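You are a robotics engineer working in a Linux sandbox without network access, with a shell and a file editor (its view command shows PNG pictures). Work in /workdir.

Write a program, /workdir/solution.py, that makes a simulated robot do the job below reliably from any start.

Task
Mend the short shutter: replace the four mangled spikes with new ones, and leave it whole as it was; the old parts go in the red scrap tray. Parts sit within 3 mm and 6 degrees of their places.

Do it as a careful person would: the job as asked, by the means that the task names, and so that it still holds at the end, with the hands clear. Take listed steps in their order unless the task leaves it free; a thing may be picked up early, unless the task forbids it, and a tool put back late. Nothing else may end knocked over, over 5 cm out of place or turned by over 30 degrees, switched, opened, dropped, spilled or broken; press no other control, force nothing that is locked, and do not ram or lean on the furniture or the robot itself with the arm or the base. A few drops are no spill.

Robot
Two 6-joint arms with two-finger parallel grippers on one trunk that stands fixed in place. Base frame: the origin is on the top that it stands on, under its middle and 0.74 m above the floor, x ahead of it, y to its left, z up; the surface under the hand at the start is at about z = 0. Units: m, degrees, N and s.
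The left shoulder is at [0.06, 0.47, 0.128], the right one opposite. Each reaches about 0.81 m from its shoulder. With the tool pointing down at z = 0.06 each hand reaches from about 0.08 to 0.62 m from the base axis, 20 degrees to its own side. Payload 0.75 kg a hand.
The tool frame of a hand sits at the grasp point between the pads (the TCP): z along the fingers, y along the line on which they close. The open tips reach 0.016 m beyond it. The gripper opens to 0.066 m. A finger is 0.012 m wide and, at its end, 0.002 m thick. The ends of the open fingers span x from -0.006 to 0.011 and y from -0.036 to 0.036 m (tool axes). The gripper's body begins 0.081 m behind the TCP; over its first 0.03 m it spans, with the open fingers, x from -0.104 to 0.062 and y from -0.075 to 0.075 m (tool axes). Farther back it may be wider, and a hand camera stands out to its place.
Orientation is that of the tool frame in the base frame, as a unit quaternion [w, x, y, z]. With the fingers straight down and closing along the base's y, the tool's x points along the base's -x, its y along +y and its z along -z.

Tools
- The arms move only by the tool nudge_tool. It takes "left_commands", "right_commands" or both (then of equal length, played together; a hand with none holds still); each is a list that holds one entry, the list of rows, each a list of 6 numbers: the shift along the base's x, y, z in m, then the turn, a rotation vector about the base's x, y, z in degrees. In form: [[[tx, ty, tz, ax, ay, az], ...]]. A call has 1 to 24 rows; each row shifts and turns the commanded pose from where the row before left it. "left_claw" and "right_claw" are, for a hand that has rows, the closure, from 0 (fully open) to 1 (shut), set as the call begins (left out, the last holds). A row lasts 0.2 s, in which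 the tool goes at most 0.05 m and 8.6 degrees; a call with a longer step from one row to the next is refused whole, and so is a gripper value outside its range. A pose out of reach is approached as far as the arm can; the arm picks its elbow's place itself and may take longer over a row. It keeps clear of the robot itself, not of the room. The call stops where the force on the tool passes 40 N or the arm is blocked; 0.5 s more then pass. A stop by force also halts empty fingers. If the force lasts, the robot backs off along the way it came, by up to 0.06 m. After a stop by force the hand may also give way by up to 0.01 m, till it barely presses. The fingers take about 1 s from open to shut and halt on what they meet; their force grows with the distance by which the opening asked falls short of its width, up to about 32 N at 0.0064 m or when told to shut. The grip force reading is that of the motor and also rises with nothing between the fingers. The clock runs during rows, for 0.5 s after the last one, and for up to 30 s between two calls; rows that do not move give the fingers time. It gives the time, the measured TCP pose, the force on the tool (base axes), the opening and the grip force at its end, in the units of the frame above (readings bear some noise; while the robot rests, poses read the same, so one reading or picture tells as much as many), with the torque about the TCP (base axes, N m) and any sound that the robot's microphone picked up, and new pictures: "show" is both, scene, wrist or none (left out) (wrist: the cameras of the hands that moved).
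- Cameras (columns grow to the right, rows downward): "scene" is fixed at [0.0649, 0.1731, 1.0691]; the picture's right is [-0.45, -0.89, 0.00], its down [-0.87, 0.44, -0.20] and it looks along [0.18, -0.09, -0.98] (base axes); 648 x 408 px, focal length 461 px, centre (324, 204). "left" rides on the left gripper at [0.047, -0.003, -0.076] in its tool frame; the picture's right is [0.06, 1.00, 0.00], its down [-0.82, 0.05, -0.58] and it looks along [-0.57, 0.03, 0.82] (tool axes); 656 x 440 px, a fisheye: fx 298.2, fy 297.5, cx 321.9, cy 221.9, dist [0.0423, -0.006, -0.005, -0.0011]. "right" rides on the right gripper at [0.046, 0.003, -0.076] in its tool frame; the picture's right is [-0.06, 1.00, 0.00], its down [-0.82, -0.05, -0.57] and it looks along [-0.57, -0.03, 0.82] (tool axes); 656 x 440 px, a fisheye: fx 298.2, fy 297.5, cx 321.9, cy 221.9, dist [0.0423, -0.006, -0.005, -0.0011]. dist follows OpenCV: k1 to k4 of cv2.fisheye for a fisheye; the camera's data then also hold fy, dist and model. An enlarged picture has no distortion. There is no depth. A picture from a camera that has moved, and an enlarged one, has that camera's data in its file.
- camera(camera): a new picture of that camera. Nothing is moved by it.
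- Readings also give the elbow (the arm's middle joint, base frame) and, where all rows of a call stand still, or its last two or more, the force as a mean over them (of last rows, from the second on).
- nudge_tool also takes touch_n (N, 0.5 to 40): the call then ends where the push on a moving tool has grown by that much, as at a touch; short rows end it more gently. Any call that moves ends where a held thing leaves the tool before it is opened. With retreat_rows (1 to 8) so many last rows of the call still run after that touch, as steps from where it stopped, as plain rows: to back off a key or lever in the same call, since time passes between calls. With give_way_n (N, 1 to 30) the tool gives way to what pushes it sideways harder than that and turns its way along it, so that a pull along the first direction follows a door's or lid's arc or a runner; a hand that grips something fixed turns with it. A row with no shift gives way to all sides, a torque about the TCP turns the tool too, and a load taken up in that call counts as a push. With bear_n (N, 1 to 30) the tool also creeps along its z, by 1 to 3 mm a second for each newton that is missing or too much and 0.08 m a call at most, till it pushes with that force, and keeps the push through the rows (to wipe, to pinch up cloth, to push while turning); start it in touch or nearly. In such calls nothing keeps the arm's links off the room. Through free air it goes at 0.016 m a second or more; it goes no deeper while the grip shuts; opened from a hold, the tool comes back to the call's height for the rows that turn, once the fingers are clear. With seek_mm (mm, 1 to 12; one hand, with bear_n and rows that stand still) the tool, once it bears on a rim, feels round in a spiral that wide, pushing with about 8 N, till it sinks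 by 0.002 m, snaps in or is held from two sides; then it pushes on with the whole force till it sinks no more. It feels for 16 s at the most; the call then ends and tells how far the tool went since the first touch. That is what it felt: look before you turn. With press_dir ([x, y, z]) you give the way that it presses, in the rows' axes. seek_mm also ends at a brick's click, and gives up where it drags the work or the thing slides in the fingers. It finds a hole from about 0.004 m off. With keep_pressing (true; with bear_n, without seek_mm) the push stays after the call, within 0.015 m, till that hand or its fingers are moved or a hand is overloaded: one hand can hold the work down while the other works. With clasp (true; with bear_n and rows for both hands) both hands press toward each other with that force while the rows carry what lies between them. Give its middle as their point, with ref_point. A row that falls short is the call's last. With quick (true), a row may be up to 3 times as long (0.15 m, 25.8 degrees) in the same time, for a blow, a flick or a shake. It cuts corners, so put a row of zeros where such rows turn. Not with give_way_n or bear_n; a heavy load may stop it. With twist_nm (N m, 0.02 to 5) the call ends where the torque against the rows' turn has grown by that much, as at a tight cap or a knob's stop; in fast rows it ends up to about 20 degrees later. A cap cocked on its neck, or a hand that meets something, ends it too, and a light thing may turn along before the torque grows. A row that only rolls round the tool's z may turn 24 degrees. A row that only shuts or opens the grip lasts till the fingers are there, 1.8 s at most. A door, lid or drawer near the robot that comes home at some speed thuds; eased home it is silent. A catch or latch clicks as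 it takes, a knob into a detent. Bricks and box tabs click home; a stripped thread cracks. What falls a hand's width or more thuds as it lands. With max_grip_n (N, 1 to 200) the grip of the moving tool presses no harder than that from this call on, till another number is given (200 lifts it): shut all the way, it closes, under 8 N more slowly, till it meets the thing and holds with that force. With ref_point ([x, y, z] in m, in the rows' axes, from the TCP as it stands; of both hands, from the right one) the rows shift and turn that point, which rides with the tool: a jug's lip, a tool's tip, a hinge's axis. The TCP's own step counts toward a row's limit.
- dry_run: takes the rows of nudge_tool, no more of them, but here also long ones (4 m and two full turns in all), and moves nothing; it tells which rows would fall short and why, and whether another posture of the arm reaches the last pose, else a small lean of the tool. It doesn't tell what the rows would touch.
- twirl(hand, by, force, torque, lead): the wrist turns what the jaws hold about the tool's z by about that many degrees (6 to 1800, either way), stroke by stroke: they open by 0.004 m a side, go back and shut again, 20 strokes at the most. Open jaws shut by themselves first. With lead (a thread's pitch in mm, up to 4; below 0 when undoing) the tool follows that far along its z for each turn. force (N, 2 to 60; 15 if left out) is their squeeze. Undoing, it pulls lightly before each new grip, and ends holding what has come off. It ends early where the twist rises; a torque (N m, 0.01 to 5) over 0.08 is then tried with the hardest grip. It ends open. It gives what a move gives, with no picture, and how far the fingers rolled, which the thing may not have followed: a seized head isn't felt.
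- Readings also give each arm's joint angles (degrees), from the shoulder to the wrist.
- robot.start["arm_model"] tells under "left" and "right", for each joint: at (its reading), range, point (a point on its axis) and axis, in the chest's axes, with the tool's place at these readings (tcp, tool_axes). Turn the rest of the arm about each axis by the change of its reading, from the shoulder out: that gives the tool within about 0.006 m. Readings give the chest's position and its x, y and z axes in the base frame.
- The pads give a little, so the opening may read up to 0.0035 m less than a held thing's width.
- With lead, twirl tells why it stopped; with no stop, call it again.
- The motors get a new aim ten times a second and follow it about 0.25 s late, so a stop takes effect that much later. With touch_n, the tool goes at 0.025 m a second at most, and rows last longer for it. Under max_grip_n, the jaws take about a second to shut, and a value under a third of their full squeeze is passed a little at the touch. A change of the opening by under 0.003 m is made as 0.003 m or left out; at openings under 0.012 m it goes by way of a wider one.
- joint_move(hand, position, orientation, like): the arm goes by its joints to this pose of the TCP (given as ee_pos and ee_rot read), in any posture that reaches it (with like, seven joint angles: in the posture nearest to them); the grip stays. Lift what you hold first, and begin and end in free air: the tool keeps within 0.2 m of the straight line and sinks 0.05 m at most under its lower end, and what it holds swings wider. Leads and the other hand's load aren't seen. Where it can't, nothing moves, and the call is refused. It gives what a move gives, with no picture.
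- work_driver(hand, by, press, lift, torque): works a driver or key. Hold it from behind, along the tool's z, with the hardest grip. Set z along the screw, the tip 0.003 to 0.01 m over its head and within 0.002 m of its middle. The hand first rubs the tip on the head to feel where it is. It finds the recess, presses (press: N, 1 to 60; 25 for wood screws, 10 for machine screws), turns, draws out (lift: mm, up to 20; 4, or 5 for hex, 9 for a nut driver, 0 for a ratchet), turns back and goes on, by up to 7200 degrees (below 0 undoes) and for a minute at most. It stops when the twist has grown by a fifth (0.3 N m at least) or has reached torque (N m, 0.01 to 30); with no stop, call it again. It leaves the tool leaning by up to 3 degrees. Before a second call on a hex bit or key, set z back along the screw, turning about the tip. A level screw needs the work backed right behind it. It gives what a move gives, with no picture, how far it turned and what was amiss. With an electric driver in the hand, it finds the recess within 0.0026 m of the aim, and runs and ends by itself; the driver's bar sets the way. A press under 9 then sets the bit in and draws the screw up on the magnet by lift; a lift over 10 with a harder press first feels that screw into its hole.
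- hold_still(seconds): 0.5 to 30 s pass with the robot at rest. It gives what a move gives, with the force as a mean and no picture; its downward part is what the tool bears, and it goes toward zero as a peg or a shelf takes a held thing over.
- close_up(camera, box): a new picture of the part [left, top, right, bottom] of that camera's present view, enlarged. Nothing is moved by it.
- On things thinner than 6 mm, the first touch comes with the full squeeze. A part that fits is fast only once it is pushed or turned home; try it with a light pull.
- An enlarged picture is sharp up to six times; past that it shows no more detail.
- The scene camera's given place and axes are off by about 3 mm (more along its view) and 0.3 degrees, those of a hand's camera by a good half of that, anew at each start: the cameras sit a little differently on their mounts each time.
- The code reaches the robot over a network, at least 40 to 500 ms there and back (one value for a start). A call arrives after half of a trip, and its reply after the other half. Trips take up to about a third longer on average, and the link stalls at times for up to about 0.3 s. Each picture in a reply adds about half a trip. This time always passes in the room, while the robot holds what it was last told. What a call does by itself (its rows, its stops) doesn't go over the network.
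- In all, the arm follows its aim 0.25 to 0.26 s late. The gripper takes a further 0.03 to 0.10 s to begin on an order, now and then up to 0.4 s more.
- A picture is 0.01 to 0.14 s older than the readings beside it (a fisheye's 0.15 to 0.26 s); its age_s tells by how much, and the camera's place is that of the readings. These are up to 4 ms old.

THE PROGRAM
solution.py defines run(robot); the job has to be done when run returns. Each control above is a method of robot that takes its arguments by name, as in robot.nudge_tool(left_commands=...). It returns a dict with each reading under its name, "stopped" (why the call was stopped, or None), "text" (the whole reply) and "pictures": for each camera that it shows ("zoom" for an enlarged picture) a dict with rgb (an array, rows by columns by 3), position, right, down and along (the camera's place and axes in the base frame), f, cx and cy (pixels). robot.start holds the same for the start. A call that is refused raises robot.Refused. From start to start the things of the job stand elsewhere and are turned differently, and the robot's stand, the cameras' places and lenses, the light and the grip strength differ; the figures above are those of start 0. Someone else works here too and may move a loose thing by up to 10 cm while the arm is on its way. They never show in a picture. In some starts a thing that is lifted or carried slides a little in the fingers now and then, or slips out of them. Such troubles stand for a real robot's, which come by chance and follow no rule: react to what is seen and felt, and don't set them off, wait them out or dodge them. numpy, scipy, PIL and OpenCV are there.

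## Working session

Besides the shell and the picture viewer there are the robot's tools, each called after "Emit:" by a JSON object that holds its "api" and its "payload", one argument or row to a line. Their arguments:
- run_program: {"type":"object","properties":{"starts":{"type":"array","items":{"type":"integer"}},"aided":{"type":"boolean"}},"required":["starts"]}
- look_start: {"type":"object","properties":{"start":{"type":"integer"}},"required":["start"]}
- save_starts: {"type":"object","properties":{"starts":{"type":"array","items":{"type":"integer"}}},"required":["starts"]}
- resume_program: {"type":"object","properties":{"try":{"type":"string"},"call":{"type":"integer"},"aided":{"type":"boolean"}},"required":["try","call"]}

Start 0 reads:
time_s: 0.0
left_ee_pos: [0.3603, 0.391, 0.3118]
left_ee_rot: [-0.004, 0.0, 1.0, 0.0]
left_wrist_force: [-0.9, 0.1, 0.7]
left_torque: [0.01, 0.01, -0.02]
left_finger_gap: 0.0661
left_finger_force: 0.0
left_joint angles: [14.7, -7.0, 0.0, 81.8, 0.1, 105.6, 14.6]
left_elbow: [0.082, 0.4641, 0.4331]
right_ee_pos: [0.396, -0.4701, 0.2048]
right_ee_rot: [-0.004, 0.001, 1.0, -0.001]
right_wrist_force: [-0.1, 0.1, 0.1]
right_torque: [-0.02, -0.04, 0.01]
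right_finger_gap: 0.0661
right_finger_force: 0.0
right_joint angles: [0.0, -3.9, 0.0, 99.0, -0.1, 85.4, 0.1]
right_elbow: [0.099, -0.4699, 0.431]
chest position: [0.0001, -0.0001, 0.1281]
chest axes: [[1.0, 0.0, 0.0], [0.0, 1.0, 0.0], [0.0, 0.0, 1.0]]
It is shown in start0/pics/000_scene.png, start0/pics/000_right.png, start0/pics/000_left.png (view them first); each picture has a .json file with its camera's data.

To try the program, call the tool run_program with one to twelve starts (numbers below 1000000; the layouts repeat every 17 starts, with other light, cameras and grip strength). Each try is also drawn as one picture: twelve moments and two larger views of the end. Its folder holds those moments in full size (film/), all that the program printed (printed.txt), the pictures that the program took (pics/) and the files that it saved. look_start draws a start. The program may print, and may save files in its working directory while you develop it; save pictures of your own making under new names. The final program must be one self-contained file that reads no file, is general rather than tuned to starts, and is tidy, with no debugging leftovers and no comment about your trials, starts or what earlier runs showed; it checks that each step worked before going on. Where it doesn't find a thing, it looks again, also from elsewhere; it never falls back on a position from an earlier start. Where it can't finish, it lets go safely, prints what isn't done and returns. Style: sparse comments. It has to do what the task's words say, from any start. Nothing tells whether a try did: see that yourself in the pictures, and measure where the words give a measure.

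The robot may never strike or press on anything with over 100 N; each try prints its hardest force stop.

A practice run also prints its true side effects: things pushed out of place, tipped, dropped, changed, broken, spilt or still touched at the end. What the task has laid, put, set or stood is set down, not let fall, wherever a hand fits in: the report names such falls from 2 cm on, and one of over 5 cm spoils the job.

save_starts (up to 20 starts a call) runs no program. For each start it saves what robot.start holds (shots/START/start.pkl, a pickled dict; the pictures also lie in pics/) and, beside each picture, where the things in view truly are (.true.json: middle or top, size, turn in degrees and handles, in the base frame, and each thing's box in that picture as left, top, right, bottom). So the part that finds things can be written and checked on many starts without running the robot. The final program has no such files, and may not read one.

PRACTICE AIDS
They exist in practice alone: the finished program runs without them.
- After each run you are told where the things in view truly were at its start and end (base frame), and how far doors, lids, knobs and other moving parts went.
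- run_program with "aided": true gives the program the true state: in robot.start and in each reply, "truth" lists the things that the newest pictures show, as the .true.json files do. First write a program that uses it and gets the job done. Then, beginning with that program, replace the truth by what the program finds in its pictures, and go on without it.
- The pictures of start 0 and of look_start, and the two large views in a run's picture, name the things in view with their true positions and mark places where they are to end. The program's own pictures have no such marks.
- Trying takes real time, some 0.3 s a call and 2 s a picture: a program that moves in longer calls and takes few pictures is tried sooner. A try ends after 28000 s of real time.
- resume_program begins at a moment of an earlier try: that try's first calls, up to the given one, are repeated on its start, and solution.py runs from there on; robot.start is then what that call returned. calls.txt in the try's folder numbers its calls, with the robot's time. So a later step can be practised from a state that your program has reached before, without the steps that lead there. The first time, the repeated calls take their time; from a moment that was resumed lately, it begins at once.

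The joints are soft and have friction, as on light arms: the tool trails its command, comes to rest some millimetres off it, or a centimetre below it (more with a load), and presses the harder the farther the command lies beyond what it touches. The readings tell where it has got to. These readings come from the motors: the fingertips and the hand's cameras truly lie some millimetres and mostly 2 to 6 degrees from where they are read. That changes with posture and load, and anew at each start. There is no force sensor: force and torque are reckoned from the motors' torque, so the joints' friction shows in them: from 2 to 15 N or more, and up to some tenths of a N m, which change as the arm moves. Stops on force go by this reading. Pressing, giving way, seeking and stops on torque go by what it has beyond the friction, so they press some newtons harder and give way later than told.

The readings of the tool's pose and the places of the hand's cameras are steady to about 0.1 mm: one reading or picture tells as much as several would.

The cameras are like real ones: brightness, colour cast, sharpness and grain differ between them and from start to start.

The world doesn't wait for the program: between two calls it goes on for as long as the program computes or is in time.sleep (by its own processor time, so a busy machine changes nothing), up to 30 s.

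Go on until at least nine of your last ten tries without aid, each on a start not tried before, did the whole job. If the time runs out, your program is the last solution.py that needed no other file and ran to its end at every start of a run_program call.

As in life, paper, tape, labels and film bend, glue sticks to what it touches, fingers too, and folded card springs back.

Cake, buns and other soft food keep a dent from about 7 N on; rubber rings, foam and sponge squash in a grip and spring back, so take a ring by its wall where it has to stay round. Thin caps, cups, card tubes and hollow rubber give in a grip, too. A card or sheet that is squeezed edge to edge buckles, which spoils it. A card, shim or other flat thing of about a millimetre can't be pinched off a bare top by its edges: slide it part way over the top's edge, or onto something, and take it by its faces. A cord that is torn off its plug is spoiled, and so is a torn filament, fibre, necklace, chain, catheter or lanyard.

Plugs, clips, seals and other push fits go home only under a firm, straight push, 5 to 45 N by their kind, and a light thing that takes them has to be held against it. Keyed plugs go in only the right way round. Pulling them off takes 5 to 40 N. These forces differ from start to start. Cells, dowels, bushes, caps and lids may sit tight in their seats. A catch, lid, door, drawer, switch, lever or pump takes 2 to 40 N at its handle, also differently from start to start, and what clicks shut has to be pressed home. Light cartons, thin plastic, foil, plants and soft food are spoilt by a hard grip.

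```bash
cd /workdir; ls -laR . | head -50; cat start0/pics/*.json; nproc; free -g; python3 -c "import cv2, scipy, numpy; print(cv2.__version__, scipy.__version__, numpy.__version__)"; pip list 2>/dev/null
```

```text
.:
total 16
drwxr-xr-x  4 agent agent 4096 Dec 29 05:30 .
drwxr-xr-x 22 root  root  4096 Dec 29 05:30 ..
drwxr-xr-x  2 agent agent 4096 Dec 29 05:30 pics
drwxr-xr-x  3 agent agent 4096 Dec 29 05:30 start0

./pics:
total 8
drwxr-xr-x 2 agent agent 4096 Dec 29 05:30 .
drwxr-xr-x 4 agent agent 4096 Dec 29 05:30 ..

./start0:
total 12
drwxr-xr-x 3 agent agent 4096 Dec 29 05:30 .
drwxr-xr-x 4 agent agent 4096 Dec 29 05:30 ..
drwxr-xr-x 2 agent agent 4096 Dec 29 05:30 pics

./start0/pics:
total 1168
drwxr-xr-x 2 agent agent   4096 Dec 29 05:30 .
drwxr-xr-x 3 agent agent   4096 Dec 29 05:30 ..
-rw-r--r-- 1 agent agent    274 Jan  1  1970 000_left.json
-rw-r--r-- 1 agent agent 405968 Jan  1  1970 000_left.png
-rw-r--r-- 1 agent agent    277 Jan  1  1970 000_right.json
-rw-r--r-- 1 agent agent 324209 Jan  1  1970 000_right.png
-rw-r--r-- 1 agent agent    199 Jan  1  1970 000_scene.json
-rw-r--r-- 1 agent agent 437769 Jan  1  1970 000_scene.png
{"position": [0.3158, 0.3884, 0.3875], "right": [-0.0593, 0.9982, 0.0001], "down": [0.8203, 0.0486, 0.5699], "along": [0.5688, 0.0339, -0.8217], "f": 298.2, "cx": 321.9, "cy": 221.9, "fy": 297.5, "dist": [0.0423, -0.006, -0.005, -0.0011], "model": "fisheye", "age_s": 0.216}{"position": [0.3495, -0.4661, 0.2813], "right": [0.0627, 0.9981, -0.0022], "down": [0.8207, -0.0503, 0.5691], "along": [0.5679, -0.0375, -0.8222], "f": 298.2, "cx": 321.9, "cy": 221.9, "fy": 297.5, "dist": [0.0423, -0.006, -0.005, -0.0011], "model": "fisheye", "age_s": 0.241}{"position": [0.0649, 0.1731, 1.0691], "right": [-0.4502, -0.8929, 0.0], "down": [-0.8749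, 0.4411, -0.1997], "along": [0.1783, -0.0899, -0.9799], "f": 460.9, "cx": 324.0, "cy": 204.0, "age_s": 0.091}2
               total        used        free      shared  buff/cache   available
Mem:               3           0           3           0           0           3
Swap:              0           0           0
4.12.0 1.16.1 2.3.5
```

View /workdir/start0/pics/000_scene.png

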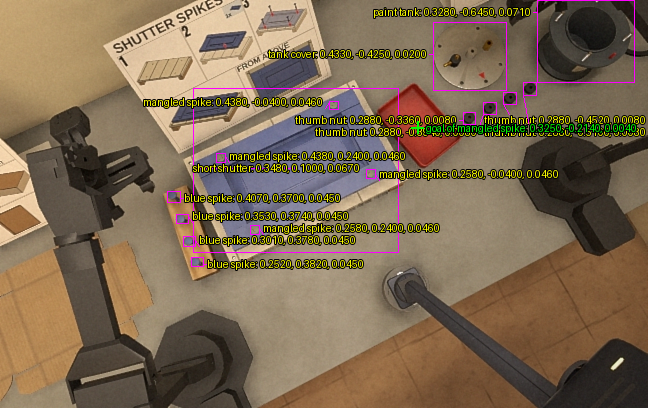

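View /workdir/start0/pics/000_right.png

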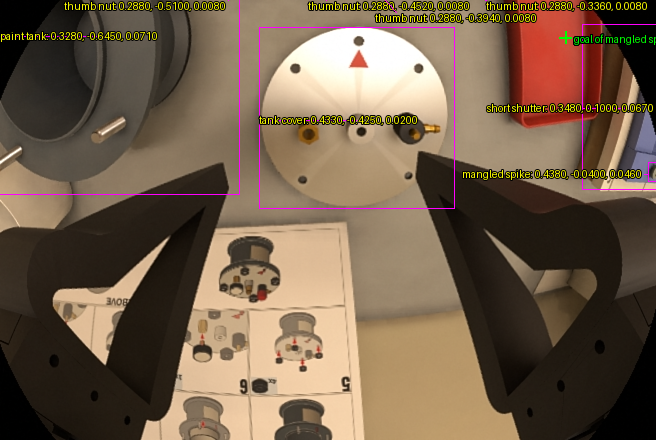

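View /workdir/start0/pics/000_left.png

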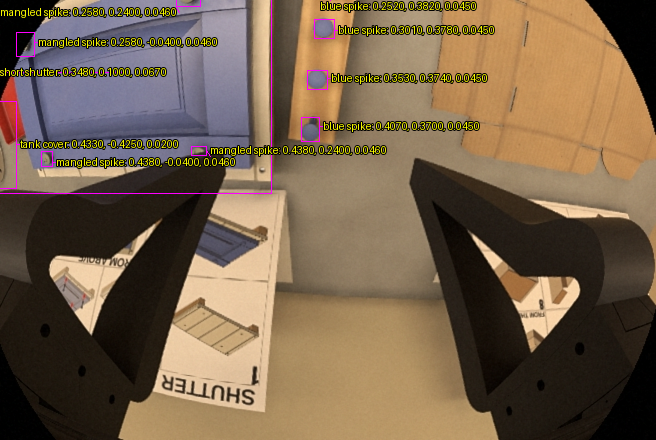

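Emit:
{"api": "save_starts", "payload": {
  "starts": [0,1,2,3,4,5,6,7,8,9,10,11,12,13,14,15,16]
}}

```text
shots/0: start.pkl, pics/000_scene.true.json, pics/000_right.true.json, pics/000_left.true.json
shots/1: start.pkl, pics/000_scene.true.json, pics/000_right.true.json, pics/000_left.true.json
shots/2: start.pkl, pics/000_scene.true.json, pics/000_right.true.json, pics/000_left.true.json
shots/3: start.pkl, pics/000_scene.true.json, pics/000_right.true.json, pics/000_left.true.json
shots/4: start.pkl, pics/000_scene.true.json, pics/000_right.true.json, pics/000_left.true.json
shots/5: start.pkl, pics/000_scene.true.json, pics/000_right.true.json, pics/000_left.true.json
shots/6: start.pkl, pics/000_scene.true.json, pics/000_right.true.json, pics/000_left.true.json
shots/7: start.pkl, pics/000_scene.true.json, pics/000_right.true.json, pics/000_left.true.json
shots/8: start.pkl, pics/000_scene.true.json, pics/000_right.true.json, pics/000_left.true.json
shots/9: start.pkl, pics/000_scene.true.json, pics/000_right.true.json, pics/000_left.true.json
shots/10: start.pkl, pics/000_scene.true.json, pics/000_right.true.json, pics/000_left.true.json
shots/11: start.pkl, pics/000_scene.true.json, pics/000_right.true.json, pics/000_left.true.json
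shots/12: start.pkl, pics/000_scene.true.json, pics/000_right.true.json, pics/000_left.true.json
shots/13: start.pkl, pics/000_scene.true.json, pics/000_right.true.json, pics/000_left.true.json
shots/14: start.pkl, pics/000_scene.true.json, pics/000_right.true.json, pics/000_left.true.json
shots/15: start.pkl, pics/000_scene.true.json, pics/000_right.true.json, pics/000_left.true.json
shots/16: start.pkl, pics/000_scene.true.json, pics/000_right.true.json, pics/000_left.true.json
```

```bash
cd /workdir; ls -R shots/0; cat shots/0/pics/000_scene.true.json; python3 -c "
import pickle
d=pickle.load(open('shots/0/start.pkl','rb'))
for k,v in d.items():
    if k=='pictures':
        for c,p in v.items(): print(c,{a:(b.shape if hasattr(b,'shape') else b) for a,b in p.items()})
    else: print(k,repr(v))
"
```

```text
shots/0:
pics
start.pkl

shots/0/pics:
000_left.json
000_left.png
000_left.true.json
000_right.json
000_right.png
000_right.true.json
000_scene.json
000_scene.png
000_scene.true.json
{"time_s": 0.0, "things": [{"name": "short shutter", "centre": [0.348, 0.1, 0.067], "size": [0.4, 0.22, 0.021], "yaw": -90.0, "tilt": 0, "foot_top_z": [0.056, 0.077], "box": [193, 88, 398, 252]}, {"name": "blue spike", "centre": [0.252, 0.382, 0.045], "size": [0.019, 0.019, 0.082], "yaw": -94.0, "tilt": 2, "foot_top_z": [0.004, 0.086], "box": [191, 257, 203, 266]}, {"name": "blue spike", "centre": [0.301, 0.378, 0.045], "size": [0.019, 0.019, 0.082], "yaw": -94.0, "tilt": 2, "foot_top_z": [0.004, 0.086], "box": [183, 236, 195, 246]}, {"name": "blue spike", "centre": [0.353, 0.374, 0.045], "size": [0.019, 0.019, 0.082], "yaw": -94.0, "tilt": 2, "foot_top_z": [0.004, 0.086], "box": [176, 214, 188, 223]}, {"name": "blue spike", "centre": [0.407, 0.37, 0.045], "size": [0.019, 0.019, 0.082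], "yaw": -94.0, "tilt": 2, "foot_top_z": [0.004, 0.086], "box": [167, 191, 180, 202]}, {"name": "mangled spike", "centre": [0.258, 0.24, 0.046], "size": [0.019, 0.019, 0.082], "yaw": -90.0, "tilt": 0, "foot_top_z": [0.005, 0.087], "box": [250, 225, 259, 234]}, {"name": "mangled spike", "centre": [0.438, 0.24, 0.046], "size": [0.019, 0.019, 0.082], "yaw": -90.0, "tilt": 0, "foot_top_z": [0.005, 0.087], "box": [216, 153, 225, 162]}, {"name": "mangled spike", "centre": [0.258, -0.04, 0.046], "size": [0.019, 0.019, 0.082], "yaw": -90.0, "tilt": 0, "foot_top_z": [0.005, 0.087], "box": [366, 169, 375, 178]}, {"name": "mangled spike", "centre": [0.438, -0.04, 0.046], "size": [0.019, 0.019, 0.082], "yaw": -90.0, "tilt": 0, "foot_top_z": [0.005, 0.087], "box": [329, 101, 338, 109]}, {"name": "spike tray", "top": [0.325, -0.214, 0.004], "size": [0.119, 0.174], "yaw": -78.0}, {"name": "tank cover", "centre": [0.433, -0.425, 0.02], "size": [0.184, 0.184, 0.04], "yaw": -90.0, "tilt": 0, "foot_top_z": [0.0, 0.04], "box": [433, 22, 506, 90]}, {"name": "thumb nut", "centre": [0.288, -0.452, 0.008], "size": [0.028, 0.027, 0.016], "yaw": -90.0, "tilt": 0, "foot_top_z": [0.0, 0.016], "box": [503, 92, 516, 104]}, {"name": "thumb nut", "centre": [0.288, -0.51, 0.008], "size": [0.028, 0.027, 0.016], "yaw": -90.0, "tilt": 0, "foot_top_z": [0.0, 0.016], "box": [523, 82, 536, 95]}, {"name": "thumb nut", "centre": [0.288, -0.394, 0.008], "size": [0.028, 0.027, 0.016], "yaw": -90.0, "tilt": 0, "foot_top_z": [0.0, 0.016], "box": [483, 102, 496, 114]}, {"name": "paint tank", "centre": [0.328, -0.645, 0.071], "size": [0.184, 0.184, 0.141], "yaw": -90.0, "tilt": 0, "foot_top_z": [0.0, 0.141], "box": [537, 0, 634, 82]}, {"name": "thumb nut", "centre": [0.288, -0.336, 0.008], "size": [0.028, 0.027, 0.016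], "yaw": -90.0, "tilt": 0, "foot_top_z": [0.0, 0.016], "box": [463, 112, 475, 124]}]}stopped None
text 'time_s: 0.0\nleft_ee_pos: [0.3603, 0.391, 0.3118]\nleft_ee_rot: [-0.004, 0.0, 1.0, 0.0]\nleft_wrist_force: [-0.9, 0.1, 0.7]\nleft_torque: [0.01, 0.01, -0.02]\nleft_finger_gap: 0.0661\nleft_finger_force: 0.0\nleft_joint angles: [14.7, -7.0, 0.0, 81.8, 0.1, 105.6, 14.6]\nleft_elbow: [0.082, 0.4641, 0.4331]\nright_ee_pos: [0.396, -0.4701, 0.2048]\nright_ee_rot: [-0.004, 0.001, 1.0, -0.001]\nright_wrist_force: [-0.1, 0.1, 0.1]\nright_torque: [-0.02, -0.04, 0.01]\nright_finger_gap: 0.0661\nright_finger_force: 0.0\nright_joint angles: [0.0, -3.9, 0.0, 99.0, -0.1, 85.4, 0.1]\nright_elbow: [0.099, -0.4699, 0.431]\nchest position: [0.0001, -0.0001, 0.1281]\nchest axes: [[1.0, 0.0, 0.0], [0.0, 1.0, 0.0], [0.0, 0.0, 1.0]]'
time_s 0.0
left_ee_pos [0.3603, 0.391, 0.3118]
left_ee_rot [-0.004, 0.0, 1.0, 0.0]
left_wrist_force [-0.9, 0.1, 0.7]
left_torque [0.01, 0.01, -0.02]
left_finger_gap 0.0661
left_finger_force 0.0
left_joint angles [14.7, -7.0, 0.0, 81.8, 0.1, 105.6, 14.6]
left_elbow [0.082, 0.4641, 0.4331]
right_ee_pos [0.396, -0.4701, 0.2048]
right_ee_rot [-0.004, 0.001, 1.0, -0.001]
right_wrist_force [-0.1, 0.1, 0.1]
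right_torque [-0.02, -0.04, 0.01]
right_finger_gap 0.0661
right_finger_force 0.0
right_joint angles [0.0, -3.9, 0.0, 99.0, -0.1, 85.4, 0.1]
right_elbow [0.099, -0.4699, 0.431]
chest position [0.0001, -0.0001, 0.1281]
chest axes [[1.0, 0.0, 0.0], [0.0, 1.0, 0.0], [0.0, 0.0, 1.0]]
scene {'position': (3,), 'right': (3,), 'down': (3,), 'along': (3,), 'f': 460.9, 'cx': 324.0, 'cy': 204.0, 'age_s': 0.091, 'rgb': (408, 648, 3)}
right {'position': (3,), 'right': (3,), 'down': (3,), 'along': (3,), 'f': 298.2, 'cx': 321.9, 'cy': 221.9, 'fy': 297.5, 'dist': (4,), 'model': 'fisheye', 'age_s': 0.241, 'rgb': (440, 656, 3)}
left {'position': (3,), 'right': (3,), 'down': (3,), 'along': (3,), 'f': 298.2, 'cx': 321.9, 'cy': 221.9, 'fy': 297.5, 'dist': (4,), 'model': 'fisheye', 'age_s': 0.216, 'rgb': (440, 656, 3)}
arm_model {'left': {'at': [14.67, -6.99, 0.0, 81.83, 0.12, 105.64, 14.64], 'range': [[-175.0, 175.0], [-104.0, 70.0], [0.0, 0.0], [2.0, 178.0], [-175.0, 175.0], [-105.0, 126.0], [-175.0, 175.0]], 'point': [[0.06, 0.47, -0.048], [0.06, 0.47, 0.0], [0.06, 0.47, 0.0], [0.0819, 0.4643, 0.3051], [0.2686, 0.4154, 0.3573], [0.362, 0.391, 0.3835], [0.3611, 0.391, 0.2787]], 'axis': [[0.0, 0.0, -1.0], [0.2532, 0.9674, 0.0], [0.0, 0.0, 0.0], [0.2532, 0.9674, 0.0], [-0.9338, 0.2444, -0.2614], [0.2538, 0.9673, -0.0021], [0.0088, -0.0001, 1.0]], 'slides': [False, False, False, False, False, False, False], 'tcp': [0.3603, 0.391, 0.1837], 'tool_axes': [[-1.0, 0.0003, 0.008], [0.0003, 1.0, 0.0001], [-0.008, 0.0001, -1.0]]}, 'right': {'at': [0.03, -3.88, 0.0, 99.03, -0.09, 85.43, 0.14], 'range': [[-175.0, 175.0], [-104.0, 70.0], [0.0, 0.0], [2.0, 178.0], [-175.0, 175.0], [-105.0, 126.0], [-175.0, 175.0]], 'point': [[0.06, -0.47, -0.048], [0.06, -0.47, 0.0], [0.06, -0.47, 0.0], [0.0991, -0.47, 0.3034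], [0.2983, -0.4699, 0.2854], [0.3979, -0.4698, 0.2764], [0.3968, -0.47, 0.1717]], 'axis': [[0.0, 0.0, 1.0], [-0.0005, 1.0, 0.0], [0.0, 0.0, 0.0], [-0.0005, 1.0, 0.0], [0.996, 0.0005, -0.0898], [-0.0006, 1.0, -0.0015], [-0.0101, -0.0015, -0.9999]], 'slides': [False, False, False, False, False, False, False], 'tcp': [0.396, -0.4701, 0.0767], 'tool_axes': [[-1.0, 0.0026, 0.0093], [0.0026, 1.0, -0.0015], [-0.0093, -0.0015, -1.0]]}}
```

```bash
cd /workdir; python3 -c "
from PIL import Image
for j,rng in enumerate([range(0,6),range(6,12),range(12,17)]):
    W=Image.new('RGB',(648*2,408*3))
    for i,s in enumerate(rng):
        W.paste(Image.open(f'shots/{s}/pics/000_scene.png'),((i%2)*648,(i//2)*408))
    W.save(f'pics/m{j}.png')
"
```

```text
(no output)
```

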